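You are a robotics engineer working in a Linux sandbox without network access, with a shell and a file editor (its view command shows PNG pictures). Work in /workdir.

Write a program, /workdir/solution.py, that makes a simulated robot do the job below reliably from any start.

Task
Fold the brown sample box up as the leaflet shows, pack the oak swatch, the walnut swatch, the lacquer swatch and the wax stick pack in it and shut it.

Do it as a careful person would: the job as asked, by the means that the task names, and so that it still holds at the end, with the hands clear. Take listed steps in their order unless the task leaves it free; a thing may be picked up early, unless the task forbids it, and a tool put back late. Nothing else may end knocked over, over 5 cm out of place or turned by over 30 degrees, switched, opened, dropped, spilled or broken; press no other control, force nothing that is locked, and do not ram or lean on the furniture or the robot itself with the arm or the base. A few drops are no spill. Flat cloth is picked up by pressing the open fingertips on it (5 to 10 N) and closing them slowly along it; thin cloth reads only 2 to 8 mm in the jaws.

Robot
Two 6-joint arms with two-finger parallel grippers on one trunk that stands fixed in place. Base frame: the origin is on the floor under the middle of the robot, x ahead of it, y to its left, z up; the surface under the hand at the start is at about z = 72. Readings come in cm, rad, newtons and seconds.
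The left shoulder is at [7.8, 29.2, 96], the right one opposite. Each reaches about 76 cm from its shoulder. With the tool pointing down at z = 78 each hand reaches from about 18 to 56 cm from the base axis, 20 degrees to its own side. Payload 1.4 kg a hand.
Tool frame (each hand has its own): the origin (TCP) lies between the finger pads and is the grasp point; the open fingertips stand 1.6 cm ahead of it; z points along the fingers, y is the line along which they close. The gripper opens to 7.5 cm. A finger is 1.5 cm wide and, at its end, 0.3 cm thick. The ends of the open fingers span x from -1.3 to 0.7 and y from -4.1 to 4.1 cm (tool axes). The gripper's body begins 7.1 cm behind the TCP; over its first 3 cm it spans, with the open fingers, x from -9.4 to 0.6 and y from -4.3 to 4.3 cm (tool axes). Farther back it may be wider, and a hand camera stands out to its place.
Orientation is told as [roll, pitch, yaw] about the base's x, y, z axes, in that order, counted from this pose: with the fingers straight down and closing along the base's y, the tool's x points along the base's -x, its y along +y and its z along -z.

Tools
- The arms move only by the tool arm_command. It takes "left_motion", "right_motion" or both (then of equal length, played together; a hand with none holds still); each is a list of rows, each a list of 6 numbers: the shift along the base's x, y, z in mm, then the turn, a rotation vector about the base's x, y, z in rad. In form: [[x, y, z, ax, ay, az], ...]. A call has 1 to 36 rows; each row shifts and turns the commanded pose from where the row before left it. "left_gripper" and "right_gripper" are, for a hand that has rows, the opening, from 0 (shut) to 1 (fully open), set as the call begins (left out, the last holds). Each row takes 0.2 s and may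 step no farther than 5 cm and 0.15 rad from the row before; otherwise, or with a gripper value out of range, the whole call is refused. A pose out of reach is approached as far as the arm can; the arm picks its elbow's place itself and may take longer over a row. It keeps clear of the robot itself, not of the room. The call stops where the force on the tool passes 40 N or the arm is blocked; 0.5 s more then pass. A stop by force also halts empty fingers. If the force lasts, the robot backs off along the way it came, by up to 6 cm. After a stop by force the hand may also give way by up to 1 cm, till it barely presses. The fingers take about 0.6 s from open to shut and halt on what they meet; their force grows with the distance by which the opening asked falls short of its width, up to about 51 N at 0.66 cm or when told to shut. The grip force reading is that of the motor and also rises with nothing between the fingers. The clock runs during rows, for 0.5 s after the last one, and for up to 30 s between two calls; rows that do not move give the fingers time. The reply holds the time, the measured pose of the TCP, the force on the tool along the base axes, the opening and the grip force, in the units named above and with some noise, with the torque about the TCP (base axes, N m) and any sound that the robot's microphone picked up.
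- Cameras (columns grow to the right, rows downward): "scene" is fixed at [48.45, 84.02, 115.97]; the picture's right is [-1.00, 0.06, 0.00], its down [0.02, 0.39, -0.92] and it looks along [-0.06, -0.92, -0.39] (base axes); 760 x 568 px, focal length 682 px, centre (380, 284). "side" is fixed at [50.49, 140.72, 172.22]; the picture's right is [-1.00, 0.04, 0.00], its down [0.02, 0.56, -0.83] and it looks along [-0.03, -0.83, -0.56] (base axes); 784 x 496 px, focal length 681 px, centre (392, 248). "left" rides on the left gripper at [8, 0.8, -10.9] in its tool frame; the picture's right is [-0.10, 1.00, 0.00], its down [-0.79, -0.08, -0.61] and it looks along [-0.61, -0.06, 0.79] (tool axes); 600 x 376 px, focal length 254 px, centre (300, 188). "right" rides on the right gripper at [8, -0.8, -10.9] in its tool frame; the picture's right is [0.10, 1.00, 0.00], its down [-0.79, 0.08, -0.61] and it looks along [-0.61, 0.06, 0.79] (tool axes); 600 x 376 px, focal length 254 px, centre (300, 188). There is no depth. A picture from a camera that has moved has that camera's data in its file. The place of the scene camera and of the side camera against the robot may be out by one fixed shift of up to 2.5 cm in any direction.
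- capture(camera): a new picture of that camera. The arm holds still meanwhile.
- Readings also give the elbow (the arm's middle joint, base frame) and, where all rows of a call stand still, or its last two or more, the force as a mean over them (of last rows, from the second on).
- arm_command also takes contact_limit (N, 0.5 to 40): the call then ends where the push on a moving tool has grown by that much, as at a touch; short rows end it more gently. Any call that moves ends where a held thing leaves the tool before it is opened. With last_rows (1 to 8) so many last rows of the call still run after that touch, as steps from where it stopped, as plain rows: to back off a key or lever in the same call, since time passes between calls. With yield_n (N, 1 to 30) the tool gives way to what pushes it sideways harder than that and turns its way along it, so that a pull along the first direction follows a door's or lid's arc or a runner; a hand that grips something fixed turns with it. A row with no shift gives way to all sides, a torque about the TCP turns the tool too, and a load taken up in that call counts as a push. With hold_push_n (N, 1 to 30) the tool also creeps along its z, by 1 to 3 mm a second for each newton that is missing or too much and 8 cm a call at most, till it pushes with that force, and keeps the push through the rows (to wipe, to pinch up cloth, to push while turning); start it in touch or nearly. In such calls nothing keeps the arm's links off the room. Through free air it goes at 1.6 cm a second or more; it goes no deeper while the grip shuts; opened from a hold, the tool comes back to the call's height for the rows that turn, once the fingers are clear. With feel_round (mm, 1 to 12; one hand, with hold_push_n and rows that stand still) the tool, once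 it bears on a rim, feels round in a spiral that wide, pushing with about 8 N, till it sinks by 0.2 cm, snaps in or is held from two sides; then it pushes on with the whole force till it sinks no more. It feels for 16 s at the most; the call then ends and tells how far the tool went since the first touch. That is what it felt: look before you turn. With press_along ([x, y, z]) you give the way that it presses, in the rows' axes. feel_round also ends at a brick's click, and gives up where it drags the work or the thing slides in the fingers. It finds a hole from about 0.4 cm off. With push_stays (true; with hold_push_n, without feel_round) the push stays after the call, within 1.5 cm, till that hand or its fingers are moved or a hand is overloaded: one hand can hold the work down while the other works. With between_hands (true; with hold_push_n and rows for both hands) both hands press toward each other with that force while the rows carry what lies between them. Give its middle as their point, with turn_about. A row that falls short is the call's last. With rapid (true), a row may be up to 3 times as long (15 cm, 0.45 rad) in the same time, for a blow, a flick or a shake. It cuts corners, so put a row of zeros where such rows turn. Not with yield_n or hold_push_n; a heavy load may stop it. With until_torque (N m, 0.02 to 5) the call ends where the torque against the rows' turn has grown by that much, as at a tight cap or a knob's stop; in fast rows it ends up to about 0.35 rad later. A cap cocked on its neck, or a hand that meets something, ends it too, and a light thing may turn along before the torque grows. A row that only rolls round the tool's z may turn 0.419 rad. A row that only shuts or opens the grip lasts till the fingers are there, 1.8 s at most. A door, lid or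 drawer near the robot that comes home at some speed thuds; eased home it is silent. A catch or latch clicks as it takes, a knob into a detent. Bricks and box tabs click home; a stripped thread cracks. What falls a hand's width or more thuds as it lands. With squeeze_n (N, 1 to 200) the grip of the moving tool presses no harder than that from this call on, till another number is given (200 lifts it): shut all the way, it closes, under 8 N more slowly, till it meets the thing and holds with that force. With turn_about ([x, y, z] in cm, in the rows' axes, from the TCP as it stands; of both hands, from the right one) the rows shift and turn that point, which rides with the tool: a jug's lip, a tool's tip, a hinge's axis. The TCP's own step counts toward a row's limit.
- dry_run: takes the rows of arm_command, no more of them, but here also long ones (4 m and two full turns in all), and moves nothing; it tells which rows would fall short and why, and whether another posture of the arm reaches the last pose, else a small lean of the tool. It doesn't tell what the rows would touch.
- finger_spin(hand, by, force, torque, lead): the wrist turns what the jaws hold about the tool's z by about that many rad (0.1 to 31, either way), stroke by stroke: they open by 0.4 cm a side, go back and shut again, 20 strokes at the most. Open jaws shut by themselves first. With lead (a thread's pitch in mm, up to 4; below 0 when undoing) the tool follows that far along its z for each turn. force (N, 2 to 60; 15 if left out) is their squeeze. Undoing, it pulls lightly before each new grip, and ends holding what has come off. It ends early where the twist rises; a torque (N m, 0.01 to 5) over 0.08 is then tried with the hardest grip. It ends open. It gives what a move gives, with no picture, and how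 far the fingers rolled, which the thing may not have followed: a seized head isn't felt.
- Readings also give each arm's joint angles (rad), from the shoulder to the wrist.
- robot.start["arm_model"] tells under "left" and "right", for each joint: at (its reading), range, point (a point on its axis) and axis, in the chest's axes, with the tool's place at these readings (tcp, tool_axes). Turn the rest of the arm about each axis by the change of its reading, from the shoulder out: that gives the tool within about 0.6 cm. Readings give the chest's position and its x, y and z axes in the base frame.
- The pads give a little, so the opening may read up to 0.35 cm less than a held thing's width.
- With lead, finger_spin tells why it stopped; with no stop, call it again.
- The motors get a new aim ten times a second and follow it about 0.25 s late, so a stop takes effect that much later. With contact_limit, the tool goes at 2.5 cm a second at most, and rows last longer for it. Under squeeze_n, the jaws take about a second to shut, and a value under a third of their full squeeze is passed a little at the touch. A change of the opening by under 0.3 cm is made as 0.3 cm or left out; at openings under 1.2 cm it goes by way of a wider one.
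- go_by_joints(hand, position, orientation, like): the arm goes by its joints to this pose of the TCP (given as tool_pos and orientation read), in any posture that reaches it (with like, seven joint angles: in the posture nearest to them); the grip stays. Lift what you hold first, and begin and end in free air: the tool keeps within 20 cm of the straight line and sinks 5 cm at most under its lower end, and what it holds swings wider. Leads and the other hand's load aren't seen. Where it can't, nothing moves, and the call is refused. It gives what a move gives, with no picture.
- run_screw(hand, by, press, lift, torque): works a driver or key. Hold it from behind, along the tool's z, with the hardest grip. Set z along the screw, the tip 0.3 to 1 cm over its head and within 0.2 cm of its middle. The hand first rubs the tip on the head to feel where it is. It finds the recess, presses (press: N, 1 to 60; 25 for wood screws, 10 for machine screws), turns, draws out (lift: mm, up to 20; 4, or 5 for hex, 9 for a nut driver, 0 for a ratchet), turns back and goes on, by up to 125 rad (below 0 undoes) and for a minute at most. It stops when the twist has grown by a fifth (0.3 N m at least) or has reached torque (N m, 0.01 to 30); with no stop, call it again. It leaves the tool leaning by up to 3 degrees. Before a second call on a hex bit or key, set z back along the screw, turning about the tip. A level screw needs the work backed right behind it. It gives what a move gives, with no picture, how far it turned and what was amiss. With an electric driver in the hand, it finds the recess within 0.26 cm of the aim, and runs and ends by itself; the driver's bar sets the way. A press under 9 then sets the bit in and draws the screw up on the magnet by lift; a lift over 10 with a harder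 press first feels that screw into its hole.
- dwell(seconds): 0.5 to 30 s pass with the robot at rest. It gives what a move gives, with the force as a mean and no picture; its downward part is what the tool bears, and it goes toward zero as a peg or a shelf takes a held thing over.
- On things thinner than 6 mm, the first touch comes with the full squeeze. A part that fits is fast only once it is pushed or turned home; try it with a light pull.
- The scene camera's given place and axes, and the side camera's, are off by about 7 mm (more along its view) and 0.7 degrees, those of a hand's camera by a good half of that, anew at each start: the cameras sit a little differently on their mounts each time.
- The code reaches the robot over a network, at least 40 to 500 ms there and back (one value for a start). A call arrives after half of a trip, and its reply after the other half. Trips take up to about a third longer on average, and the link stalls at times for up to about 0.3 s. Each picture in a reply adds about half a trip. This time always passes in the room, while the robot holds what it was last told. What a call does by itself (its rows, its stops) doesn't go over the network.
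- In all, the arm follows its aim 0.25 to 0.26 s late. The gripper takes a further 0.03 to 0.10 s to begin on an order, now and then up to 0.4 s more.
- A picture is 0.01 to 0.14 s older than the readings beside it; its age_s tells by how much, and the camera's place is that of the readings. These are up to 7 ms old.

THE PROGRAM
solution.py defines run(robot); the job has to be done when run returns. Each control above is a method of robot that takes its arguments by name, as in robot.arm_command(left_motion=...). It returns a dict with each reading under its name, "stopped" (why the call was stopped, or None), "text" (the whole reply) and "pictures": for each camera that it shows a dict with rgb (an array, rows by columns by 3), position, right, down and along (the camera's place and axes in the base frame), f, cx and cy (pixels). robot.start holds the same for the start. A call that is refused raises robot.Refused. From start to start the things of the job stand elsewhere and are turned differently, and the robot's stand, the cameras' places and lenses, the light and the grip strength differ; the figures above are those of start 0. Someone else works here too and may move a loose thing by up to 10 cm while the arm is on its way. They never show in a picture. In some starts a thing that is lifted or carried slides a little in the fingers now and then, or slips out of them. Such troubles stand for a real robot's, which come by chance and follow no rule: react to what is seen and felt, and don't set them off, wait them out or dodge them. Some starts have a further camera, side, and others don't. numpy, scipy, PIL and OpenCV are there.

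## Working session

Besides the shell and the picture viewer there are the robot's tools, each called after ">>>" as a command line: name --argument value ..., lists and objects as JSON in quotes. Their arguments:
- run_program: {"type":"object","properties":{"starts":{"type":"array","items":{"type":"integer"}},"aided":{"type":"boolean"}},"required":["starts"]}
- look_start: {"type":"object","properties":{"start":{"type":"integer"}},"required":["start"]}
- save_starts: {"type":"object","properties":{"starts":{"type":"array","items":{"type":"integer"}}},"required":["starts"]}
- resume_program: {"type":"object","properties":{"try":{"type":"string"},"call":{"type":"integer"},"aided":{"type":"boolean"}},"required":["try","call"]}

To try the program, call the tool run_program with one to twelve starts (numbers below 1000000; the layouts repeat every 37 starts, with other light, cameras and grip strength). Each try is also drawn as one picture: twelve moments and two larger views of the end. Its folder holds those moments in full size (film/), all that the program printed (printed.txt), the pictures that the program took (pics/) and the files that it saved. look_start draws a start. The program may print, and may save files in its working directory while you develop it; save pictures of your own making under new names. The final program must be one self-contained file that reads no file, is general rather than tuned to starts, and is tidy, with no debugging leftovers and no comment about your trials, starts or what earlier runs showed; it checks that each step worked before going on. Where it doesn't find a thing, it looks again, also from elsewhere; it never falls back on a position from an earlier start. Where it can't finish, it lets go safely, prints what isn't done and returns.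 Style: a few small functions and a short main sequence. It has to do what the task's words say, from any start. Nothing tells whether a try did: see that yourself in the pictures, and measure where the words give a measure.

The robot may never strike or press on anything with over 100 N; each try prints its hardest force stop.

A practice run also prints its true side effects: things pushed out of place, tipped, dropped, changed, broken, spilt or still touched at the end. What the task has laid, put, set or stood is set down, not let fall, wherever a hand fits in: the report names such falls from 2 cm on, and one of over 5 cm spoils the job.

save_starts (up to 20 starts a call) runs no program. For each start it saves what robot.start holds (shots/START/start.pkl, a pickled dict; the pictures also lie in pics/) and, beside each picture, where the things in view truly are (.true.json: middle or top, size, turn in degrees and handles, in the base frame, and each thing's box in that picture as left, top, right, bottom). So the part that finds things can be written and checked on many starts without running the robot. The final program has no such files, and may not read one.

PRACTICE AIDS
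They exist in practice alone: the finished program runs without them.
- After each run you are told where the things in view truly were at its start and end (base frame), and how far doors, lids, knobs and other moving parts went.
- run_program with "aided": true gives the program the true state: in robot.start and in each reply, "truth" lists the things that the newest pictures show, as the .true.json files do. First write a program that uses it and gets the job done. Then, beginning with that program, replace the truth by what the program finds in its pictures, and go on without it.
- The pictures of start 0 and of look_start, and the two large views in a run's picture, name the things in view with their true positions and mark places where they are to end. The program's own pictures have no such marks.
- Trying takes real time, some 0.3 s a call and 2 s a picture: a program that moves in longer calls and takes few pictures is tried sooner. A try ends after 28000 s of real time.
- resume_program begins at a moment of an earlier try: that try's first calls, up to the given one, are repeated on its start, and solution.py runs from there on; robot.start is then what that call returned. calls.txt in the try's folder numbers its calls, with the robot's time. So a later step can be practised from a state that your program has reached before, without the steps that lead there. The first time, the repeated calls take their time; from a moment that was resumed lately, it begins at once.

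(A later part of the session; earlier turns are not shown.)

```bash
cd /workdir; cat src/h_items.py src/i_main.py; cat dev/x19.py
```

```text
# ---- The items ----
# A grip is (turn from the item's x axis toward which the hand leans, lean, camera side, shift toward the near end).

GRIPS = [(turn, lean, side, 0) for lean, side in ((12, 1), (22, 1), (0, 1), (30, 1), (36, 1), (42, 1), (12, -1), (22, -1))
         for turn in (90, 270, 0, 180)]
FAR_GRIPS = [(turn + sign * skew, lean, 1, short) for lean, skew, short in (
    (46, 0, 1.2), (46, 14, 1.2), (48, 0, 2.1), (48, 26, 0.8), (51, 0, 2.3), (51, 14, 1.8), (53, 0, 2.6), (53, 16, 2.3))
    for turn in (90, 270, 0, 180) for sign in ((1, -1) if skew else (1,))]
PLACES_IN_BOX = [vec(x, y, CARD) for y in (3.3, -2.6) for x in (-3.2, 3.2)]


def gripping(place, grip, lift=0.0):
    """The pose that holds an item which lies at this place, or this far above it."""
    (spot, yaw), (turn, lean, side, short) = place, grip
    toward = heading(yaw + turn)
    height = 0.35 + lean / 120 + max(lean - 48, 0) / 9
    return spot + (height + lift) * Z + (short - lean / 60) * toward, tool_axes(leaning(toward, lean), side * toward)


def held_width(name, grip):
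    return ITEMS[name][abs(wrap(grip[0], 180)) < 45]


def item_points(name, place):
    return np.mgrid[-0.5:0.51:0.125, -0.5:0.51:0.125, 0.5:1.1:0.5].reshape(3, -1).T * ITEMS[name] @ turn_z(place[1]).T + place[0]


def can_work_at(hand, place, grip, width, solid):
    path = [gripping(place, grip, lift) for lift in (0, 3, 7)]
    return hand.reaches(path, width) and not any(hand_meets(pose, width, solid, 0.2 if grip[1] < 48 else -0.2) for pose in path)


def plan_carry(cell, name, goals, grips=GRIPS):
    """A hand, a grip, and a few of the goals (lists of places, the best first) that suit both ends of the way."""
    solid = np.concatenate([card_points(cell.angles, ["floor"])] + [item_points(*packed) for packed in cell.packed.items()]
                           + [item_points(other, cell.item(other)) for other in cell.items if other != name])
    solid = solid[solid[:, 2] > 0.6]

    def suited(hand, grip, goal):
        return next(((spot, toward - grip[0]) for spot, toward in goal if can_work_at(
            hand, (spot, toward - grip[0]), grip, held_width(name, grip) + 1.1 if spot[2] > 0.1 else 7.5, solid)), None)

    with cell.table.ignoring_items():
        ways = [(hand, grip) for grip, hand in product(grips, (cell.left, cell.right)) if can_work_at(hand, cell.item(name), grip, 7.5, solid)]
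        for hand, grip in (way for goal, way in product(goals, ways) if suited(*way, goal)):
            places = []
            for goal in goals:
                if len(places) < 3 and all(np.linalg.norm(goal[0][0] - spot) > 5 for spot, _ in places):
                    places += filter(None, [suited(hand, grip, goal)])
            return hand, grip, places


def sight_item(hand, name, reach):
    """Look for an item near where it was. Returns its place, with the height that the hand's readings give it."""
    cell = hand.cell
    spot, yaw = cell.item(name)
    found = find_item([hand.view()], cell.angles, name, spot, reach, 0.5)
    note("  sight", cell.robot.n, name, found and (found[0] - spot).round(1), found and wrap(found[1] - yaw, 180))  # dev
    if not found:
        raise Lost(f"the {name} is not where it was")
    found = found[0], yaw + wrap(found[1] - yaw, 90)
    cell.note_item(name, found)
    if np.linalg.norm((found[0] - spot)[:2]) > 3.5 or abs(found[1] - yaw) > 15:
        raise Moved(f"the {name} was moved")
    return found


def close_in(hand, name, pose_at, width):
    """Bring the hand near its pose at an item, looking twice on the way. Returns the item's place."""
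    def backed(place, back, up):
        tip, axes = pose_at(place)
        return tip - back * axes[:, 2] + up * Z, axes

    hand.travel(backed(hand.cell.item(name), 4.5, 3), width)
    spot, yaw = sight_item(hand, name, 14)
    hand.move([backed((spot * vec(1, 1, 0.6), yaw), 2, 1.8)], step=1.5)
    hand.trim(0.3)
    spot, yaw = sight_item(hand, name, 6)
    return spot * vec(1, 1, 0.8), yaw


def pick_up(hand, name, grip):
    place = close_in(hand, name, partial(gripping, grip=grip), 7.5)
    with suppress(FellShort):
        hand.move([gripping(place, grip, 1.8)], step=0.8)
        hand.trim(0.2)
    with suppress(FellShort):
        hand.move([gripping(place, grip, -0.1)], step=0.5, settle=1)
    hand.move([hand.aim], 0, squeeze_n=11, settle=7)
    where(hand, "picked", "-")  # dev
    note("  miss", hand.pose[0] - gripping(place, grip)[0], hand.reading("joint angles")[3])  # dev
    if not ITEMS[name][0] - 0.55 < hand.width < ITEMS[name][1] + 0.35 + abs(wrap(grip[0], 90)) / 16:
        raise Failed(f"the fingers missed the {name}")
    hand.cell.note_item(name, None)
    tip, axes = gripping(place, grip, 4)
    hand.move([(tip - grip[3] * axes[:, 2], axes)], step=1, carrying=True)


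def bring_over(hand, grip, place, into_box):
    """Bring the held item to just above a place. Returns whether nothing lies in its way there."""
    hand.travel(gripping(place, grip, 7 if into_box else 4), load=True)
    if into_box:
        with suppress(Lost):
            hand.look(0.3)
    for lift in (5.5, 2.8) if into_box else (2.8,):
        hand.move([gripping(place, grip, lift)], step=0.8, carrying=True)
        hand.trim(0.25)
    hand.move([gripping(place, grip, 0.6)], step=0.5, settle=1, carrying=True)
    where(hand, "over", "-")  # dev
    return hand.pose[0][2] < hand.aim[0][2] + 0.7


def set_down(hand, name, grip, place, into_box):
    """Lower the held item and let go; in the box's back row, first slide it on toward the back to make room."""
    width, back_row = hand.width, into_box and place[0][1] > 0
    place = place[0] + 1.3 * Y * back_row, place[1]
    hand.move([gripping(place, grip, 0.6), gripping(place, grip, -0.5)], step=0.4, settle=1, carrying=True)
    where(hand, "set", "-")  # dev
    if not hand.loaded:
        raise Slipped(f"the {name} left the fingers")
    hand.move([gripping(place, grip, -0.1)], width + 1.2 if into_box else 7.5, settle=2, squeeze_n=200)
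    place = place[0] - 0.3 * Y * back_row, place[1] + 90 * (abs(width - held_width(name, grip)) > 0.65 + abs(wrap(grip[0], 90)) / 16)
    if into_box:
        hand.cell.packed[name] = place
    else:
        hand.cell.note_item(name, place)
    tip, axes = hand.aim
    hand.move([(tip + 2.5 * Z - 0.8 * Y * into_box, axes), (tip + 7 * Z - 1.3 * Y * into_box, axes)], step=1.2)


def carry(cell, name, way, into_box):
    """Take an item to the first of its places that proves to be free."""
    hand, grip, places = way
    note("--- carry", name, hand.name, *grip, *places[0], len(places))  # dev
    cell.other(hand).park()
    pick_up(hand, name, grip)
    for place in places:
        if bring_over(hand, grip, place, into_box) or place is places[-1]:
            return set_down(hand, name, grip, place, into_box)
        note("  blocked place")  # dev
        hand.move([gripping(place, grip, 7)], step=1, carrying=True)


def plan_pack(cell, name):
    free = [spot for spot in PLACES_IN_BOX if all(np.linalg.norm(spot - other) > 3.5 for other, _ in cell.packed.values())]
    return plan_carry(cell, name, [[(spot + shift, toward) for shift in (0, 0.3 * Y, -0.3 * X * np.sign(spot[0])) for toward in (-90, 90, 0, 180)] for spot in free])


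def work_area(cell):
    """Points (base frame) that the card covers now or will cover at the stations ahead."""
    walls = card_points({**cell.angles, **SQUARE})[::7]
    return np.concatenate([cell.in_base(card_points(cell.angles)[::7])] + [walls @ turn_z(yaw).T + vec(*spot, TABLE) for spot, yaw in cell.stations])


def spare_places(cell, name):
    """Places on the table, the best first, that are out of the way and easy to reach; each with the way to a shoulder."""
    table, spots, found = cell.table, Table.GRID[::3, ::3].reshape(-1, 3) + TABLE * Z, []
    others = [spot for other, (spot, _) in cell.items.items() if other != name] + [-999 * X]
    spots = spots[(table.free[table.cells(spots)] > 4.5) & (table.clear[table.cells(spots)] > 6) & (spots[:, 0] > 28)]
    room = np.minimum(cdist(spots[:, :2], work_area(cell)[:, :2]).min(1) - 7.5, cdist(spots, others).min(1) - 8.5)
    for hand in (cell.left, cell.right):
        reach = np.linalg.norm((spots - hand.arm.points[0])[:, :2], axis=1)
        cost = np.abs(reach - 47) + 0.2 * np.linalg.norm(spots - cell.items[name][0], axis=1) - 2 * np.minimum(room, 5)
        found += [(cost[k], (spots[k] - cell.origin) @ cell.turn * vec(1, 1, 0), hand) for k in np.argsort(cost) if room[k] > 0 and reach[k] < 63][:25]
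    return [(spot, bearing(hand.toward_shoulder(spot))) for _, spot, hand in sorted(found, key=lambda way: way[0])]


def plan_aside(cell, name):
    """A way to take an item to where it is out of the way and easy to take; a far one is taken by its near end."""
    goals = [[place] for place in spare_places(cell, name)]
    for grips, bend in ((GRIPS, 0.55), (FAR_GRIPS, 0.7), (FAR_GRIPS, 0.5), (FAR_GRIPS, 0.3), (FAR_GRIPS, 0.1)):
        with cell.stretching(bend):
            way = plan_carry(cell, name, goals, grips)
        if way:
            return way


def put_aside(cell, name):
    """Move an item out of the way, or else another one that hinders the hand from taking it."""
    spot = cell.item(name)[0]
    before = spot + 14 * cell.left.toward_shoulder(spot)
    for moved in sorted(cell.items, key=lambda other: (other != name) * np.linalg.norm(cell.item(other)[0] - before)):
        way = plan_aside(cell, moved)
        if way:
            with cell.stretching(0.1):
                return carry(cell, moved, way, False)
    raise Failed(f"the {name} is out of reach")


def pack(cell, name):
    if name not in cell.items:
        raise Lost(f"the {name} is not to be seen")
    for _ in range(5):
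        way = plan_pack(cell, name)
        if way:
            return carry(cell, name, way, True)
        put_aside(cell, name)
    raise Failed(f"the {name} cannot be brought into the box")


# ---- The job ----

SIDE_PLACES, INNER_PLACES, WING_PLACES, TUCK_PLACES = (2, -2, 5, -5), (4.7, -4.7, 0), (1.5, 4, -0.5), (0, 3, -3, 5, -5)


def clear_way(cell):
    """Put aside the items that lie where the card is or will be."""
    for name in sorted(cell.items, key=lambda name: cell.items[name][0][0]):
        for _ in range(2):
            if name in cell.items and cdist([cell.items[name][0][:2]], work_area(cell)[:, :2]).min() < 6:
                persist(cell, put_aside, name)


def next_station(cell):
    clear_way(cell)
    (x, y), yaw = cell.stations.pop(0)
    persist(cell, steer, (x + max(6 - cell.table.free[cell.table.cells(vec(x, y))], 0), y), yaw)


def fold_up(cell, name, *how):
    persist(cell, fold_flap, name, *how, unsure=[name])


def first_side(cell):
    """The side that can be turned farthest where the blank lies; it then serves as a handle."""
    def farthest(name):
        ways = rolls(cell, Flap({**cell.angles, name: 22}, name), 0, 155, SIDE_PLACES, TILTS)
        return ways[0][0] + 30 * bool(plan_pinch(cell, name, SIDE_PLACES, 0.57)) if ways and plan_pinch(cell, name, SIDE_PLACES) else 0

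    return max(SIDES, key=farthest)


def fold_sides(cell):
    first = first_side(cell)
    for name in sorted(SIDES, key=lambda name: name != first) + [first]:
        fold_up(cell, name, SIDE_PLACES, 85, 92)


def fold_ears(cell):
    for names in (("bearR", "bearL", "fearL"), ("fearR",)):
        next_station(cell)
        for name in names:
            persist(cell, fold_ear, name, unsure=[name])


def fold_front(cell):
    if not cell.locked:
        fold_flap(cell, "inner", INNER_PLACES, 66, 84)
        if cell.angles["front"] < 15:
            lift_front(cell)
        close_front(cell)


def fold_lid(cell):
    fold_up(cell, "wingL", WING_PLACES, 88, 95)
    next_station(cell)
    fold_up(cell, "tuck", TUCK_PLACES, 72, 78)
    fold_up(cell, "wingR", WING_PLACES, 88, 95)
    persist(cell, raise_lid, unsure=["back", "lid"])


def pack_all(cell):
    for name in ITEMS:
        persist(cell, pack, name, tries=6)


def do_job(cell):
    survey(cell)
    clear_way(cell)
    fold_sides(cell)
    fold_ears(cell)
    persist(cell, fold_front, unsure=["front", "inner"])
    fold_lid(cell)
    pack_all(cell)
    persist(cell, shut_lid, unsure=["back", "lid"])
    cell.right.park()
    cell.left.park()
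def job(robot):
    do_job(Cell(robot)); note('FINISHED',robot.n)
```

```bash
cd /workdir; cat src/c_wfind.py; cat dev/hooks.py
```

```text
# ---- Finding things on the table; the views' frame has its z = 0 on the table ----

ITEMS = {"oak swatch": (4.5, 5.5, 1.9), "walnut swatch": (4.5, 5.5, 1.9), "lacquer swatch": (4.5, 5.5, 1.9),
         "wax stick pack": (4.0, 5.6, 1.8)}
CORNERS = np.array(list(product((-0.5, 0.5), (-0.5, 0.5), (0, 1))))


def plane(middle, reach, step, z=0.0):
    """A square grid of points round a place."""
    ticks = np.arange(-int(reach / step), int(reach / step) + 1) * step
    return np.stack(np.meshgrid(ticks + middle[0], ticks + middle[1], [z], indexing="ij"), -1)[:, :, 0]


def disc(radius):
    return (np.linalg.norm(plane((0, 0), radius, 1), axis=2) <= radius).astype(np.uint8)


def card_stencil(points, eye):
    """What the card covers of the table, on a 1 cm grid, as seen from the eye."""
    shadow = eye + (points - eye) * (eye[2] / np.maximum(eye[2] - points[:, 2], 5))[:, None]
    cells = np.clip(np.round(shadow[:, :2]).astype(int) + 40, 0, 80)
    stencil = np.zeros((81, 81), np.uint8)
    stencil[cells[:, 0], cells[:, 1]] = 1
    return cv2.morphologyEx(stencil, cv2.MORPH_CLOSE, np.ones((2, 2)), anchor=(0, 0))


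def search_box(views, angles, reach, yaws):
    """The places and headings, the best first, at which the card covers what is brown and leaves the table free."""
    grid, points, found = plane((0, 0), reach + 40, 1), card_points(angles), []
    evidence = [view.flat(view.card_or_table, grid).astype(np.float32) for view in views]
    for yaw in yaws:
        score = 0
        for view, seen in zip(views, evidence):
            stencil = card_stencil(points @ turn_z(yaw).T, view.eye)
            score = score + cv2.matchTemplate(seen, (2.0 * stencil - cv2.dilate(stencil, disc(3))).astype(np.float32), cv2.TM_CCORR)
        found.append((score.max(), vec(*np.unravel_index(score.argmax(), score.shape), reach) - reach, yaw))
    return [way[1:] for way in sorted(found, key=lambda way: -way[0])]


def fitted_share(counts):
    good, total = np.sum(list(counts.values()), 0)
    return good / (total + 10)


def borne_out(counts, hinge):
    """Whether a fit found the edges of the panels that turn with a hinge."""
    good, total = CARRIED[hinge] @ np.array([counts[name] for name in NAMES])
    return good >= max(8, 0.6 * total)


def register(view, angles, reach, swing, unsure=()):
    """Search round the view's frame for the box, and move the view into the box's true frame."""
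    spot, yaw = search_box([view], angles, reach, np.arange(-swing, swing + 1, 4))[0]
    view.enter(spot, turn_z(yaw))
    return fit_view(view, angles, np.zeros(3), vec(2, 2, 1.5, 3, 3, 4), {}, (16, 10, 6, 4, 3), unsure)


def item_signs(view, name, grid):
    """How clearly, at each point of a 0.5 cm grid, a patch of the item's colour stands free on the table."""
    def mean(image, kernel):
        return cv2.filter2D(view.flat(image, grid).astype(np.float32), -1, kernel / kernel.sum())

    signs = mean(view.shares[name], disc(4)) * mean(view.shares["table"], disc(11) - np.pad(disc(8), 3))
    return signs * (0.3 + 0.7 * ramp(mean(ramp(view.tints[1], 0.05, 0.12), disc(7)), 0, 0.04)) if "wax" in name else signs


def item_outline(view, name, spot, yaw):
    return cv2.convexHull(view.pixels(CORNERS * ITEMS[name] @ turn_z(yaw).T + spot).astype(np.float32))[:, 0]


def fit_item(view, name, spot, hidden, rise=0.6):
    """The item's foot and heading that best fill its patch in the picture, and how well they do."""
    box = view.pixels(CORNERS * vec(11, 11, 2) + spot)
    (left, top), (right, bottom) = np.clip([box.min(0), box.max(0) + 2], 0, view.rgb.shape[1::-1]).astype(int)
    if min(right - left, bottom - top) < 8:
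        return spot, 0, 0
    window = np.s_[top:bottom, left:right]
    warmth, green, shade = (tint[window] for tint in view.tints)
    table = np.abs(warmth) < 0.05
    warmth, glare = warmth - np.median(np.r_[0, warmth[table]]), ramp(shade - np.median(np.r_[0, shade[table]]), 0.04, 0.16)
    if "wax" in name:
        own = np.maximum(ramp(warmth, 0.01, 0.07) * ramp(warmth, 0.4, 0.3), ramp(green, 0.04, 0.1))
    elif "lacquer" in name:
        own = np.maximum(ramp(warmth, -0.05, -0.33), 0.65 * glare * ramp(warmth, 0.04, 0.01))
    else:
        own = np.maximum(ramp(warmth, 0.05, 0.33), ramp(shade, -0.5, -0.9) * (warmth > 0.03) * ("walnut" in name))
    scale = view.f / np.linalg.norm(spot - view.eye)
    own = cv2.morphologyEx((own * ~hidden[window]).astype(np.float32), cv2.MORPH_CLOSE, disc(int(0.5 * scale)))
    gain = (2 * own - 1) * ~hidden[window]
    rows, columns = np.mgrid[window] + 0.5

    def cover(pose):
        outline = item_outline(view, name, pose[:3], 20 * pose[3])
        along = unit(np.roll(outline, -1, 0) - outline)
        depth = np.min([(rows - y) * dx - (columns - x) * dy for (x, y), (dx, dy) in zip(outline, along)], 0)
        return ramp(depth, -1, 1)

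    def cost(pose):
        return -(cover(pose) * gain).sum() / scale ** 2 + 0.5 * (pose[2] / rise) ** 2

    starts = sorted((vec(*spot, yaw / 20) for yaw in range(0, 180, 15)), key=cost)
    other = min((start for start in starts if abs(wrap(20 * (start[3] - starts[0][3]), 180)) > 50), key=cost)
    best = min((minimize(cost, start, method="Nelder-Mead", options=dict(initial_simplex=start + np.r_[np.zeros((1, 4)), 0.5 * np.eye(4)], xatol=0.02, fatol=0.02))
                for start in (starts[0], other)), key=lambda result: result.fun)
    return best.x[:3], 20 * best.x[3], (cover(best.x) * gain).sum() / cv2.contourArea(item_outline(view, name, best.x[:3], 20 * best.x[3]))


def robot_parts(view):
    """The pixels of the black parts that reach into the picture from below."""
    _, labels = cv2.connectedComponents((view.tints[2] < -1.05).astype(np.uint8))
    return cv2.dilate(np.isin(labels, labels[-1][labels[-1] > 0]).astype(np.uint8), disc(3))


def hidden_parts(view, angles):
    """The pixels in which the card or the robot's black parts stand."""
    return cv2.dilate(card_mask(view, angles), disc(3)) | robot_parts(view) > 0


def find_item(views, angles, name, middle, reach, rise=0.15):
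    """The item's foot and heading, from the view that shows it best; None if none does. A wide search asks for more proof."""
    grid = plane(middle, reach, 0.5, 1.5)
    away = np.linalg.norm(grid - middle, axis=2)
    signs = np.array([item_signs(view, name, grid) for view in views]) * (away < reach + 2)
    total = sum(cv2.dilate(sign, disc(2)) + 0.3 * sign for sign in signs ** 4) * (1 - away / (3 * reach))
    for _ in range(3):
        apart, found = np.linalg.norm(grid - grid[np.unravel_index(total.argmax(), total.shape)], axis=2), []
        total, near = total * (apart > 6), signs * (apart < 2)
        for view, sign in zip(views, near):
            if sign.max() > 0.3 and near.max() > 0.55 * (reach > 20):
                spot, yaw, fill = fit_item(view, name, grid[np.unravel_index(sign.argmax(), sign.shape)] * vec(1, 1, 0), hidden_parts(view, angles), rise)
                if fill > 0.25:
                    found.append((sign.max() * fill * (view.f / np.linalg.norm(spot - view.eye)) ** 0.3, spot, yaw))
        if found:
            return max(found, key=lambda way: way[0])[1:]


def find_box(views, angles, reach, yaws, unsure=()):
    """The box's place and heading in the views' frame, and those views that show it, moved into the box's frame."""
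    ways, found = search_box(views, angles, reach, yaws), []
    for spot, yaw in [ways[0]] + [way for way in ways if abs(wrap(way[1] - ways[0][1])) > 90][:1]:
        moved = [copy(view).enter(spot, turn_z(yaw)) for view in views]
        shares = np.array([fitted_share(register(view, angles, 5, 8, unsure)) for view in moved])
        found.append((shares.sum(), [(old, new) for old, new, share in zip(views, moved, shares) if share > max(0.4, shares.max() - 0.35)], yaw))
    _, pairs, yaw = max(found, key=lambda way: way[0])
    if not pairs:
        raise Failed("the box was not found")
    steadiest = [pair for pair in pairs if not pair[0].hand] or pairs
    yaw += np.median([wrap(bearing(old.axes @ new.axes[0]) - yaw) for old, new in steadiest])
    return np.median([old.eye - turn_z(yaw) @ new.eye for old, new in pairs], 0) * vec(1, 1, 0), yaw, [new for _, new in pairs]


class Table:
    """A map, in the base frame, of where the table top is free and where something stands on it."""
    GRID = plane((45, 0), 75, 1)

    def __init__(self):
        self.free = self.clear = self.room = self.heights = self.fixed = np.zeros(self.GRID.shape[:2])

    def measure(self, views, origin, turn, covered):
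        """Make the map from views in the box's frame; the table counts as free under the covered points."""
        grid = (self.GRID - origin * vec(1, 1, 0)) @ turn
        votes = 0
        for view in views:
            shown = view.flat(1.0 - robot_parts(view), grid) > 0.9
            votes = votes + shown * (ramp(view.flat(view.shares["table"], grid), 0.3, 0.7) - 0.4)
        seen = cv2.morphologyEx((votes > 0.05).astype(np.uint8), cv2.MORPH_OPEN, disc(1))
        cells = self.cells(covered @ turn.T + origin)
        seen = cv2.morphologyEx(seen | cv2.dilate(self.marked(cells), disc(1)), cv2.MORPH_CLOSE, disc(2))
        labels = cv2.connectedComponents(seen)[1]
        seen = labels == labels[self.cells(origin)]
        taken = ~seen & (np.cumsum(seen, 0) > 12)
        self.free = distance_transform_edt(seen)
        self.clear = distance_transform_edt(~taken) - distance_transform_edt(taken)
        self.fixed = np.clip(6 * (1.5 - self.clear), 0, 28)

    def lay_out(self, spots):
        """Enter the items that lie at these spots."""
        apart = np.min([np.linalg.norm((self.GRID - spot)[..., :2], axis=2) for spot in [*spots, -999 * X]], 0)
        self.heights, self.room = np.maximum(self.fixed, 2.8 * (apart < 4.2)), np.minimum(self.clear, apart - 5.5)

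    @contextmanager
    def ignoring_items(self):
        heights, self.heights = self.heights, self.fixed
        try:
            yield
        finally:
            self.heights = heights

    def meets(self, points):
        """Which of these points lie in something that stands on the table."""
        heights = self.heights[self.cells(points)]
        return (heights > 0) & (points[..., 2] < TABLE + heights)

    def cells(self, points):
        cells = np.clip(np.round(points[..., :2] - self.GRID[0, 0, :2]).astype(int), 0, len(self.GRID) - 1)
        return cells[..., 0], cells[..., 1]

    def marked(self, cells):
        marks = np.zeros(self.GRID.shape[:2], np.uint8)
        marks[cells] = 1
        return marks


def fit_hinges(view, angles, tip, spread, doubts, vague):
    """Fit a view without the vague hinges, then seek those that it shows, then fit all together."""
    counts = fit_view(view, angles, tip, spread, {}, (24, 16, 10, 6, 4), vague)
    for name in vague:
        good, total = counts[name]
        if doubts[name] > 5 or good < 0.7 * total - 2:
            scan_hinge([view], angles, name, doubts[name])
    return fit_view(view, angles, tip, spread / 2, {name: min(doubts[name], 6) for name in doubts}, (8, 6, 4, 3))


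def fit_close(view, angles, tip, slid, doubts):
    """Fit a hand camera's view and the hinges in doubt to the box, in up to three ways.

    Returns the best fit's view and angles, and how many of each panel's edge points it found.
    """
    spread, fits = vec(0.5 + slid, 0.5 + slid, 0.5, 2, 2, 3 + 2 * slid), []
    for least, reach in ((5, 0), (0, 0), (0, 6)):
        moved, found = copy(view), dict(angles)
        if reach:
            spot, yaw = search_box([view], angles, reach, range(-12, 13, 4))[0]
            moved.enter(spot, turn_z(yaw))
        counts = fit_hinges(moved, found, tip, spread, doubts, [name for name in HINGES if doubts.get(name, 0) > least])
        cost = surprise(np.linalg.norm(moved.eye - view.eye), 0.7 + slid) + sum(surprise(found[name] - angles[name], doubts[name]) for name in doubts)
        fits.append((support(moved, found, 1) - cost, moved, found, counts))
        if fitted_share(counts) > 0.8:
            break
    return max(fits, key=lambda fit: fit[0])[1:]


import pickle, os, time
LOG = open('log.txt', 'w')
TRUTH = {}
SHORT = {'right side':'sideR','left side':'sideL','right front ear':'fearR','left front ear':'fearL','right back ear':'bearR','left back ear':'bearL',
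         'front wall':'front','wall top':'top','inner wall':'inner','back wall':'back','lid':'lid','lid flap':'tuck','right lid wing':'wingR','left lid wing':'wingL'}
def fmt(x):
    if isinstance(x,(np.ndarray,float)): return str(np.round(x,2).tolist()).replace(' ','')
    return x
def note(*a):
    print(*map(fmt,a),file=LOG,flush=True)
class Spy:
    """wraps the robot: counts calls, keeps truth, logs odd text"""
    def __init__(s,robot): s.r=robot; s.start=robot.start; s.Refused=robot.Refused; s.n=0; s.take(robot.start); s.hist=[]
    def take(s,r):
        for l in r['text'].split('\n'):
            if l.strip() and not l.startswith(('t:','left_','right_','chest','taken','left joints','right joints','stopped in','stops so')): note('TXT',s.n,l[:260])
        for t in r.get('truth',[]):
            n=t['name'].replace('brown sample box ',''); TRUTH[SHORT.get(n,n.replace('brown sample ',''))]=dict(t,call=s.n)
        return r
    def __getattr__(s,name):
        f=getattr(s.r,name)
        def call(**kw):
            if CELLS: CPS[s.n]=snapshot(CELLS[-1],{})
            r=f(**kw); s.n+=1; s.take(r)
            if r.get('stopped'): note('STOP',s.n,r['stopped'])
            s.hist.append((s.n,name,kw,{k:v for k,v in r.items() if k not in('pictures','truth')}))
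            return r
        return call
def true_angles(fresh=None):
    a={k:t['now'] for k,t in TRUTH.items() if k in NAMES and (fresh is None or t['call']>=fresh)}
    if 'inner' in a: a['inner']+=TRUTH['top']['now'] if 'top' in TRUTH else 0
    return a
def angs(d): return ' '.join('%s=%.0f'%(k,v) for k,v in d.items() if abs(v)>1.5 and (k[:4]!='bear' or len(d)<3))
def box_error(cell):
    b=TRUTH.get('box')
    if not b: return ''
    t=TRUTH.get('inside')
    c=vec(*b['centre'])
    return 'boxerr %s %.1f%s'%(fmt(((c-cell.origin)@cell.turn)[:2].round(1)),wrap(b['yaw']-np.degrees(np.arctan2(cell.turn[1,0],cell.turn[0,0]))),' tilt %s'%b['tilt'] if b.get('tilt') else '')
LOOKS=[]
def looked(hand,view,before,slid,unsure,counts):
    c=hand.cell; ta=true_angles()
    note('look',c.robot.n,hand.name[0],float(counts),'off',hand.offset.round(1),np.degrees(rotvec(hand.twist)).round(1),box_error(c),*['%s %.0f/%s'%(k,c.angles[k],'%.0f'%ta[k] if k in ta else '?') for k in unsure])
    LOOKS.append(dict(n=c.robot.n,hand=hand.name,rgb=view.rgb,f=view.f,centre=view.centre,eye=view.eye,axes=view.axes,before=before,tip=hand.pose[0],slid=slid,unsure=unsure,angles=dict(c.angles),truth=ta))
CHEAT=True
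def cheat(cell,unsure):
    if CHEAT: cell.angles.update(true_angles(cell.robot.n))
def where(hand,tag='',*names):
    c=hand.cell; ta=true_angles(c.robot.n)
    note(' ',tag,c.robot.n,hand.name[0],'tip',hand.pose[0].round(1),'w',hand.width,'g',round(float(hand.reading('grasp_force'))),'F',hand.force.round().astype(int),angs({k:v for k,v in ta.items() if not names or k in names}),box_error(c))
def truebox(cell):
    b=TRUTH['box']; cell.origin=vec(*b['centre'][:2],72); cell.turn=turn_z(b['yaw'])
CELLS=[]; CPS={}
_init=Cell.__init__
def _cell_init(self,robot): _init(self,robot); CELLS.append(self)
Cell.__init__=_cell_init
def snapshot(cell,extra):
    return pickle.dumps(dict(cell={k:v for k,v in vars(cell).items() if k not in HANDS+('robot','reply','table')},hands={h:{k:(vars(v) if k=='arm' else v) for k,v in vars(getattr(cell,h)).items() if k!='cell'} for h in HANDS},
               reply={k:v for k,v in cell.reply.items() if k not in('pictures','truth','text','arm_model')},truth=dict(TRUTH),n=cell.robot.n,extra=extra))
def checkpoint(cell,tag,**extra):
    open('cp_%s.pkl'%tag,'wb').write(snapshot(cell,extra)); note('CHECKPOINT',tag,'call',cell.robot.n)
def restore(robot,blob):
    import base64,zlib
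    st=pickle.loads(zlib.decompress(base64.b64decode(blob))); cell=Cell.__new__(Cell); cell.margin=.04; cell.stations=[]; cell.clicks=0; cell.doubts={}; cell.locked={}; cell.table,cell.items,cell.packed,cell.just_surveyed=Table(),{},{},False; vars(cell).update(st['cell']); TRUTH.update(st['truth'])
    cell.robot=robot; cell.reply=st['reply']; robot.n=st['n']
    for h in HANDS:
        hand=Hand.__new__(Hand); vars(hand).update(st['hands'][h]); arm=Kinematics.__new__(Kinematics); vars(arm).update(hand.arm); hand.arm=arm; hand.cell=cell; setattr(cell,h,hand)
    cell.extra=st['extra']; CELLS.append(cell)
    if 'table' in st: cell.table.free,cell.table.clear=(t.astype(float) for t in st['table']); cell.table.fixed=np.clip(6*(1.5-cell.table.clear),0,28); cell.note_item(None,None)
    return cell
def run(robot):
    import traceback
    robot=Spy(robot)
    try: job(robot)
    except Exception: note(traceback.format_exc()[-900:])
    note('END',angs(true_angles()))
    if CELLS: CPS[robot.n]=snapshot(CELLS[-1],{}); CPS['table']=[t.astype('f2') for t in (CELLS[-1].table.free,CELLS[-1].table.clear)]
    pickle.dump(CPS,open('cps.pkl','wb')); pickle.dump(LOOKS,open('looks.pkl','wb')); pickle.dump(robot.hist,open('hist.pkl','wb'))
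def truth_item(cell,name):
    t,b=TRUTH.get(name),TRUTH.get('box')
    return '' if not t or not b else '%s %.0f'%(fmt(((vec(*t['centre'])-b['centre'])@turn_z(b['yaw'])).round(1)),wrap(t['yaw']-b['yaw'],180))
```

```bash
cd /workdir; cat src/c_view.py; cat dev/looks.py; cat dev/surv3.py
```

```text
# ---- Pictures ----

class View:
    """One picture with its camera; eye and axes are in whatever frame the caller sets."""

    def __init__(self, picture, hand=None):
        self.rgb, self.hand = np.asarray(picture["rgb"]), hand
        self.eye = vec(*picture["position"])
        u, _, v = np.linalg.svd(np.array([picture["right"], picture["down"], picture["along"]]).T)
        self.axes = u @ v
        self.f, self.centre = picture["f"], vec(picture["cx"], picture["cy"])
        colour = self.rgb.astype(np.float32)
        self.brown = cv2.GaussianBlur(colour[..., 0] - colour[..., 2], (0, 0), 0.6)
        red = cv2.GaussianBlur(np.log(colour[..., 0] + 15), (0, 0), 0.6)
        self.flutes = cv2.GaussianBlur(cv2.morphologyEx(red, cv2.MORPH_BLACKHAT, np.ones((7, 7))), (0, 0), 1.0)
        self.level = max(float(np.percentile(self.brown, 97)), 25.0)
        bright = colour.max(2)
        dark = (bright < 0.42 * np.percentile(bright, 90)) & (self.brown < 0.22 * self.level)
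        thick = cv2.morphologyEx(dark.astype(np.uint8), cv2.MORPH_OPEN, np.ones((9, 9)))
        self.masked = cv2.dilate(thick, np.ones((9, 9)))

    @cached_property
    def tints(self):
        """Each pixel's warmth, greenness and brightness (as logarithms) against the table, the coolest large surface."""
        red, green, blue = np.log(cv2.GaussianBlur(self.rgb.astype(np.float32), (0, 0), 0.8) + 8).transpose(2, 0, 1)
        tints = np.array([red - blue, green - (red + blue) / 2, (red + green + blue) / 3])
        lit = tints[2] > np.percentile(tints[2], 90) - 0.8
        counts = gaussian_filter1d(np.histogram(tints[0][lit], 200, (-1, 1))[0].astype(float), 1.5)
        first = np.argmax(counts > 0.2 * counts.max())
        table = lit & (np.abs(tints[0] + 1 - (first + np.argmax(counts[first:first + 8]) + 0.5) / 100) < 0.03)
        return tints - np.median(tints[:, table], 1)[:, None, None]

    @cached_property
    def shares(self):
        """How well each pixel fits the colour of the table, of the card and of each item."""
        warmth, green, shade = self.tints
        lit = ramp(shade, -1.25, -0.95)
        return {"table": ramp(np.abs(warmth), 0.08, 0.045) * lit, "card": ramp(warmth, 0.28, 0.42) * lit,
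                "oak swatch": ramp(warmth, 0.15, 0.35) * ramp(shade, -0.55, -0.3),
                "walnut swatch": ramp(warmth, 0.08, 0.2) * ramp(shade, -0.3, -0.55) * ramp(shade, -1.7, -1.35),
                "lacquer swatch": ramp(warmth, -0.1, -0.25),
                "wax stick pack": np.maximum(ramp(warmth, 0.02, 0.06) * ramp(warmth, 0.3, 0.2), ramp(green, 0.04, 0.1)) * ramp(shade, -0.9, -0.6)}

    @cached_property
    def card_or_table(self):
        return (self.shares["card"] - self.shares["table"]).astype(np.float32)

    def flat(self, image, points):
        """The image's values at these points; 0 where they are out of view."""
        return sample(image, self.pixels(points), 1) * ((points - self.eye) @ self.axes[:, 2] > 2)

    def pixels(self, points):
        local = (points - self.eye) @ self.axes
        return local[..., :2] / np.maximum(local[..., 2:], 0.5) * self.f + self.centre

    def rays(self, pixels):
        flat = (np.asarray(pixels, float) - self.centre) / self.f
        return np.concatenate([flat, np.ones_like(flat[..., :1])], -1) @ self.axes.T

    def on_plane(self, pixels, z):
        rays = self.rays(pixels)
        return self.eye + rays * ((z - self.eye[2]) / rays[..., 2])[..., None]

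    def shift(self, step, about):
        turn = rot(step[3:])
        self.eye, self.axes = about + turn @ (self.eye - about) + step[:3], turn @ self.axes

    def enter(self, origin, turn):
        """Change to the frame that has this origin and these axes in the present one."""
        self.eye, self.axes = (self.eye - origin) @ turn, turn.T @ self.axes
        return self


def sample(image, pixels, order=1, outside=0.0):
    return map_coordinates(image, [pixels[..., 1] - 0.5, pixels[..., 0] - 0.5], order=order, cval=outside)


def edge_profiles(view, angles, radius):
    """How strongly brown ends at each offset across each edge that the model predicts."""
    panel, points, along, across, fluted = visible_edges(angles, view.eye)
    at = view.pixels(points)
    tangent = unit(view.pixels(points + 0.05 * along) - at)
    normal = np.c_[tangent[:, 1], -tangent[:, 0]]
    normal *= np.sign(((view.pixels(points + 0.05 * across) - at) * normal).sum(1))[:, None]
    keep = (sample(view.masked, at, 0, 1) == 0) & ((points - view.eye) @ view.axes[:, 2] > 2)
    panel, points, at, normal, tangent, fluted = (each[keep] for each in (panel, points, at, normal, tangent, fluted))
    offsets = np.arange(-radius - 1, radius + 1.01, 0.5)
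    line = at[:, None] + offsets[None, :, None] * normal[:, None]
    values = sum(sample(view.brown, line + k * tangent[:, None]) for k in (-1.5, 0, 1.5)) / 3
    drop = (values[:, :-4] - values[:, 4:]) / view.level
    drop[fluted] = 0.8 * np.max([sample(view.flutes, line[fluted, 2:-2] + k * tangent[fluted, None]) for k in (-4, -2, 0, 2, 4)], 0) - 0.08
    drop *= sample(view.masked, line[:, 2:-2], 0, 1) == 0
    return panel, points, at, normal, offsets[2:-2], np.clip(drop, 0, None)


def match_edges(view, angles, radius):
    panel, points, at, normal, offsets, drop = edge_profiles(view, angles, radius)
    score = np.minimum(drop, 0.3 + 0.3 * drop) * (1 - 0.5 * (offsets / (radius + 0.5)) ** 2)
    best = score.argmax(1)
    near = np.abs(offsets[None] - offsets[best][:, None]) <= 1.0
    weights = near * drop ** 2 + 1e-9 * near
    return panel, points, at, normal, (weights * offsets).sum(1) / weights.sum(1), drop[np.arange(len(best)), best] > 0.1


def fit_view(view, angles, about, spread, free, radii, unsure=()):
    """Move the view (about a point) and the free hinges until the model's edges lie on the picture's.

    spread: how far the view may be off (three in cm, three in degrees); free: the same for hinges.
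    The panels that hang on the unsure hinges are left out.
    """
    prior = 1 / np.r_[spread[:3], np.radians(spread[3:]), np.radians(list(free.values()))] ** 2
    total = np.zeros(len(prior))
    for radius in radii:
        panel, points, at, normal, offset, found = match_edges(view, angles, radius)
        for name in unsure:
            found &= ~CARRIED[name][panel]
        if found.sum() < 8:
            break
        frames = panel_frames(angles)
        motions = [np.broadcast_to(-axis, points.shape) for axis in np.eye(3)]
        motions += [-np.cross(axis, points - about - total[:3]) for axis in np.eye(3)]
        for name in free:
            turn, shift = frames[name]
            _, point, out, _ = PANELS[name]
            motions.append(np.cross(turn @ vec(out[1], -out[0], 0), points - turn @ point - shift) * CARRIED[name][panel, None])
        jacobian = np.stack([((view.pixels(points + 1e-4 * m) - at) * normal).sum(1) * 1e4 for m in motions], 1)
        step, noise = np.zeros(len(prior)), max(radius / 4, 0.8)
        for scale in (3, 2, 1.5, 1, 1, 1):
            weight = found / (1 + ((offset - jacobian @ step) / (scale * noise)) ** 2) / (2 * noise) ** 2
            step = np.linalg.solve(jacobian.T @ (jacobian * weight[:, None]) + np.diag(prior),
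                                   jacobian.T @ (weight * offset) - prior * total)
        view.shift(step[:6], about + total[:3])
        for name, change in zip(free, step[6:]):
            angles[name] += np.degrees(change)
        total += step
    panel, _, _, _, offset, found = match_edges(view, angles, 4)
    good = found & (np.abs(offset) < 1.6)
    return {name: (int(good[panel == i].sum()), int((panel == i).sum())) for i, name in enumerate(NAMES)}


def card_mask(view, angles):
    """The pixels that the card covers."""
    mask = np.zeros(view.rgb.shape[:2], np.uint8)
    for name, (turn, shift) in panel_frames(angles).items():
        outline = np.c_[PANELS[name][3], np.full(len(PANELS[name][3]), CARD / 2)] @ turn.T + shift
        if ((outline - view.eye) @ view.axes[:, 2]).min() > 1:
            cv2.fillPoly(mask, [np.round(view.pixels(outline) - 0.5).astype(np.int32)], 1)
    return mask


def support(view, angles, radius):
    """How well a picture bears out these hinge angles, by the card's edges and by what it covers."""
    edges = np.minimum(edge_profiles(view, angles, radius)[-1].max(1, initial=0), 0.3) / 0.3 - 0.3
    covered = cv2.sumElems(card_mask(view, angles) * view.card_or_table)[0]
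    return edges.sum() + 0.6 * covered * (max(view.eye[2], 15) / view.f) ** 2


def surprise(change, doubt):
    return 3 * np.log1p((change / doubt) ** 2)


def scan_hinge(views, angles, name, doubt):
    """Set a hinge to the angle that the pictures bear out best; one far from the expected angle needs good proof."""
    def score(angle):
        return sum(support(view, {**angles, name: angle}, 3 if len(views) == 1 else 1.5) for view in views) - surprise(angle - angles[name], doubt)

    low, high = -45 if "ear" in name else -3, 183 if name == "inner" else 122
    tried = [angles[name] + step for step in range(-180, 181, 5) if abs(step) <= 15 + 3 * doubt and (low < angles[name] + step < high or not step)]
    angles[name] = max(max(tried, key=score) + vec(0, -3, -1.5, 1.5, 3), key=score)


def finger_tips(pictures):
    """Pixels of the two open fingertips, from pictures with different backgrounds."""
    bright = np.max([np.asarray(p["rgb"]).max(2) for p in pictures], 0).astype(np.float32)
    tips = []
    for column, lean in ((230, -1), (370, 1)):
        patch = cv2.resize(bright[130:220, column - 45:column + 45], None, fx=4, fy=4, interpolation=cv2.INTER_LINEAR)
        seed = (330, 180 + lean * 60)
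        finger = np.median(patch[seed[0] - 10:seed[0] + 10, seed[1] - 10:seed[1] + 10])
        dark = (patch < 0.55 * finger + 0.45 * np.percentile(patch[:200], 50)).astype(np.uint8)
        _, labels = cv2.connectedComponents(cv2.morphologyEx(dark, cv2.MORPH_OPEN, cv2.getStructuringElement(cv2.MORPH_ELLIPSE, (15, 15))))
        rows, columns = np.nonzero(labels == labels[seed])
        top = rows.min()
        tips.append((column - 45 + (columns[rows < top + 10].mean() + 0.5) / 4, 130 + top / 4))
    return np.array(tips)


def camera_mount(pictures, tool):
    """The hand camera's place and axes in the tool frame, set so that it sees the fingertips where they are."""
    view = View(pictures[0])
    view.eye, view.axes = (view.eye - tool[0]) @ tool[1], tool[1].T @ view.axes
    rays = unit(view.rays(finger_tips(pictures)))
    across = [np.eye(3) - np.outer(ray, ray) for ray in rays]
    tips = [vec(0.5, -3.97, TIP), vec(0.5, 3.97, TIP)]
    eye = np.linalg.solve(sum(across), sum(a @ tip for a, tip in zip(across, tips)))
    return (eye if np.linalg.norm(eye - view.eye) < 1.8 else view.eye), view.axes


# looks.py [run dir] n n n : draw the fitted model on these looks -> /tmp/m.png
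import sys,subprocess,pickle
exec(open('/workdir/dev/dbg.py').read())
a=sys.argv[1:]
d=a.pop(0) if not a[0].isdigit() else subprocess.getoutput('/workdir/dev/last')
LK=[l for l in pickle.load(open(d+'/looks.pkl','rb')) if str(l['n']) in a]
ims=[]
for l in LK:
    v=View(dict(rgb=l['rgb'],position=l['eye'],right=l['axes'][:,0],down=l['axes'][:,1],along=l['axes'][:,2],f=l['f'],cx=l['centre'][0],cy=l['centre'][1]))
    im=cv2.resize(np.ascontiguousarray(l['rgb'][...,::-1]),None,fx=1.3,fy=1.3)
    panel,points,at,normal,offset,found=match_edges(v,l['angles'],4)
    for p,o,f in zip(at,offset,found): cv2.circle(im,tuple(int(x*1.3*8) for x in p),10,(0,255,0) if f and abs(o)<1.6 else (0,0,255),-1,cv2.LINE_AA,3)
    cv2.putText(im,'%d %s'%(l['n'],l['hand']),(5,20),0,.6,(255,0,255),2); ims.append(im)
while len(ims)%2 and len(ims)>1: ims.append(ims[0]*0)
cv2.imwrite('/tmp/m.png',np.vstack([np.hstack(ims[i:i+2]) for i in range(0,len(ims),2)]))
# surv3.py RUN_startK... : replay the first survey from a run's pictures; compare the items with the truth
import sys,json
exec(open('/workdir/dev/dbg.py').read())
def pic(p):
    j=json.load(open(p[:-4]+'.json')); j['rgb']=np.array(Image.open(p).convert('RGB')); return j
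def first_views(d):
    ps=sorted(p for p in glob.glob(d+'/pics/*.png') if not os.path.basename(p).startswith('000'))
    k=next(i for i,p in enumerate(ps) if 'scene' in p)
    return [View(pic(p),None if 'scene' in p else 1).enter(vec(40,0,72),np.eye(3)) for p in ps[:k+1]]
def surveyed(d):
    fn='/tmp/sv_%s.pkl'%os.path.basename(d)
    if os.path.exists(fn): 
        o,t,eyes,keep=pickle.load(open(fn,'rb')); vs=first_views(d); vs=[vs[k] for k in keep]
        for v,(e,a) in zip(vs,eyes): v.eye,v.axes=e,a
        return o,t,vs
    vs=first_views(d); A=dict.fromkeys(HINGES,0.)
    for k,v in enumerate(vs): v.k=k
    spot,yaw,vs=find_box(vs,A,45,np.arange(-180,180,5))
    for v in vs: fit_view(v,A,np.zeros(3),vec(1,1,1,1,1,1),{},(4,3))
    o,t=spot+vec(40,0,72),turn_z(yaw); pickle.dump((o,t,[(v.eye,v.axes) for v in vs],[v.k for v in vs]),open(fn,'wb')); return o,t,vs
if __name__=='__main__':
  for r in sys.argv[1:]:
    d='/workdir/runs/'+r; o,t,vs=surveyed(d); A=dict.fromkeys(HINGES,0.); S,T=load(int(r.split('start')[1])%37); out=''
    for n in ITEMS:
        f=find_item(vs,A,n,np.zeros(3),65); tr=vec(*T[n]['centre'][:2],0)-vec(*T['brown sample box']['centre'][:2],0); tr=tr@turn_z(T['brown sample box']['yaw'])
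        out+=' | %s %s'%(n[:3],'NONE' if not f else '%.1f %3.0f'%(np.linalg.norm((f[0]-tr)[:2]),wrap(f[1]+T['brown sample box']['yaw']-T[n]['yaw'],180)))
        if os.environ.get('V'): out+=' '+str(np.array([item_signs(v,n,plane(tr,8,.5,1.5))[10:-10,10:-10].max() for v in vs]))
    print(r,len(vs),out)
```

```bash
cd /workdir; ls runs/071_start34/pics | grep -E "^(773|777|838|840)"; ls runs/071_start17/pics | grep -E "^(828|831|85|86)"; cat > /tmp/mm.py <<'E'
import sys,glob,cv2,numpy as np
ims=[]
for a in sys.argv[1:]:
    r,n=a.split(':'); p=glob.glob('/workdir/runs/%s/pics/%03d_*.png'%(r,int(n)))[0]
    im=cv2.imread(p); cv2.putText(im,a,(5,20),0,.6,(255,0,255),2); ims.append(cv2.resize(im,(600,376)))
while len(ims)%2: ims.append(ims[0]*0)
cv2.imwrite('/tmp/m.png',np.vstack([np.hstack(ims[i:i+2]) for i in range(0,len(ims),2)]))
E
cp /tmp/mm.py dev/mm.py; python3 dev/mm.py 071_start34:773 071_start34:777 071_start17:828 071_start17:831 071_start4:925 071_start4:933; grep -n -E "sight|carry|picked|miss|FAILED" runs/071_start34/log.txt | sed -n '/wax/,$p' | head -20 | cut -c1-170
```

```text
773_left.json
773_left.png
860_left.json
860_left.png
864_left.json
864_left.png
483:--- carry wax stick pack left 106 53 1 2.3 [-20.77,-20.38,0.0] -145.38 3
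484:  sight 773 wax stick pack [0.6,-1.2,0.3] 1.53
486:  sight 777 wax stick pack [0.6,-1.1,0.7] 3.01
488:  picked 781 l tip [-34.9,-7.4,1.3] w 0.0 g 0 F [-1,0,0]  boxerr [0.1,-0.1] 0.1
489:  miss [0.12,-0.11,-0.6] 1.09
490:!!! FAILED 781 pack wax stick pack the fingers missed the wax stick pack
493:--- carry wax stick pack left 286 53 1 2.3 [-20.96,-20.46,0.0] -325.89 3
494:  sight 796 wax stick pack [0.4,-1.4,0.3] 2.07
496:  sight 799 wax stick pack [0.7,-0.7,0.6] 3.01
498:  picked 802 l tip [-35.1,-7.0,1.8] w 0.03 g 0 F [0,1,1]  boxerr [0.1,-0.4] -0.4
499:  miss [-0.05,0.17,-0.03] 1.07
500:!!! FAILED 802 pack wax stick pack the fingers missed the wax stick pack
503:--- carry wax stick pack left 286 53 1 2.3 [-20.85,-20.44,0.0] -325.92 3
504:  sight 817 wax stick pack [0.5,-1.3,0.3] 2.1
506:  sight 820 wax stick pack [0.6,-0.4,0.6] 2.01
508:  picked 823 l tip [-35.1,-6.6,1.8] w 0.0 g 42 F [0,-1,-1]  boxerr [0.3,-0.4] -0.5
509:  miss [-0.11,0.24,-0.03] 1.02
510:!!! FAILED 823 pack wax stick pack the fingers missed the wax stick pack
513:--- carry wax stick pack left -16 53 1 2.3 [-20.97,-20.43,0.0] -23.88 3
514:  sight 838 wax stick pack [0.6,-0.6,0.2] 1.61Traceback (most recent call last):
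  File "/workdir/dev/mm.py", line 4, in <module>
    r,n=a.split(':'); p=glob.glob('/workdir/runs/%s/pics/%03d_*.png'%(r,int(n)))[0]
                        ~~~~~~~~~~~~~~~~~~~~~~~~~~~~~~~~~~~~~~~~~~~~~~~~~~~~~~~~^^^
IndexError: list index out of range
```

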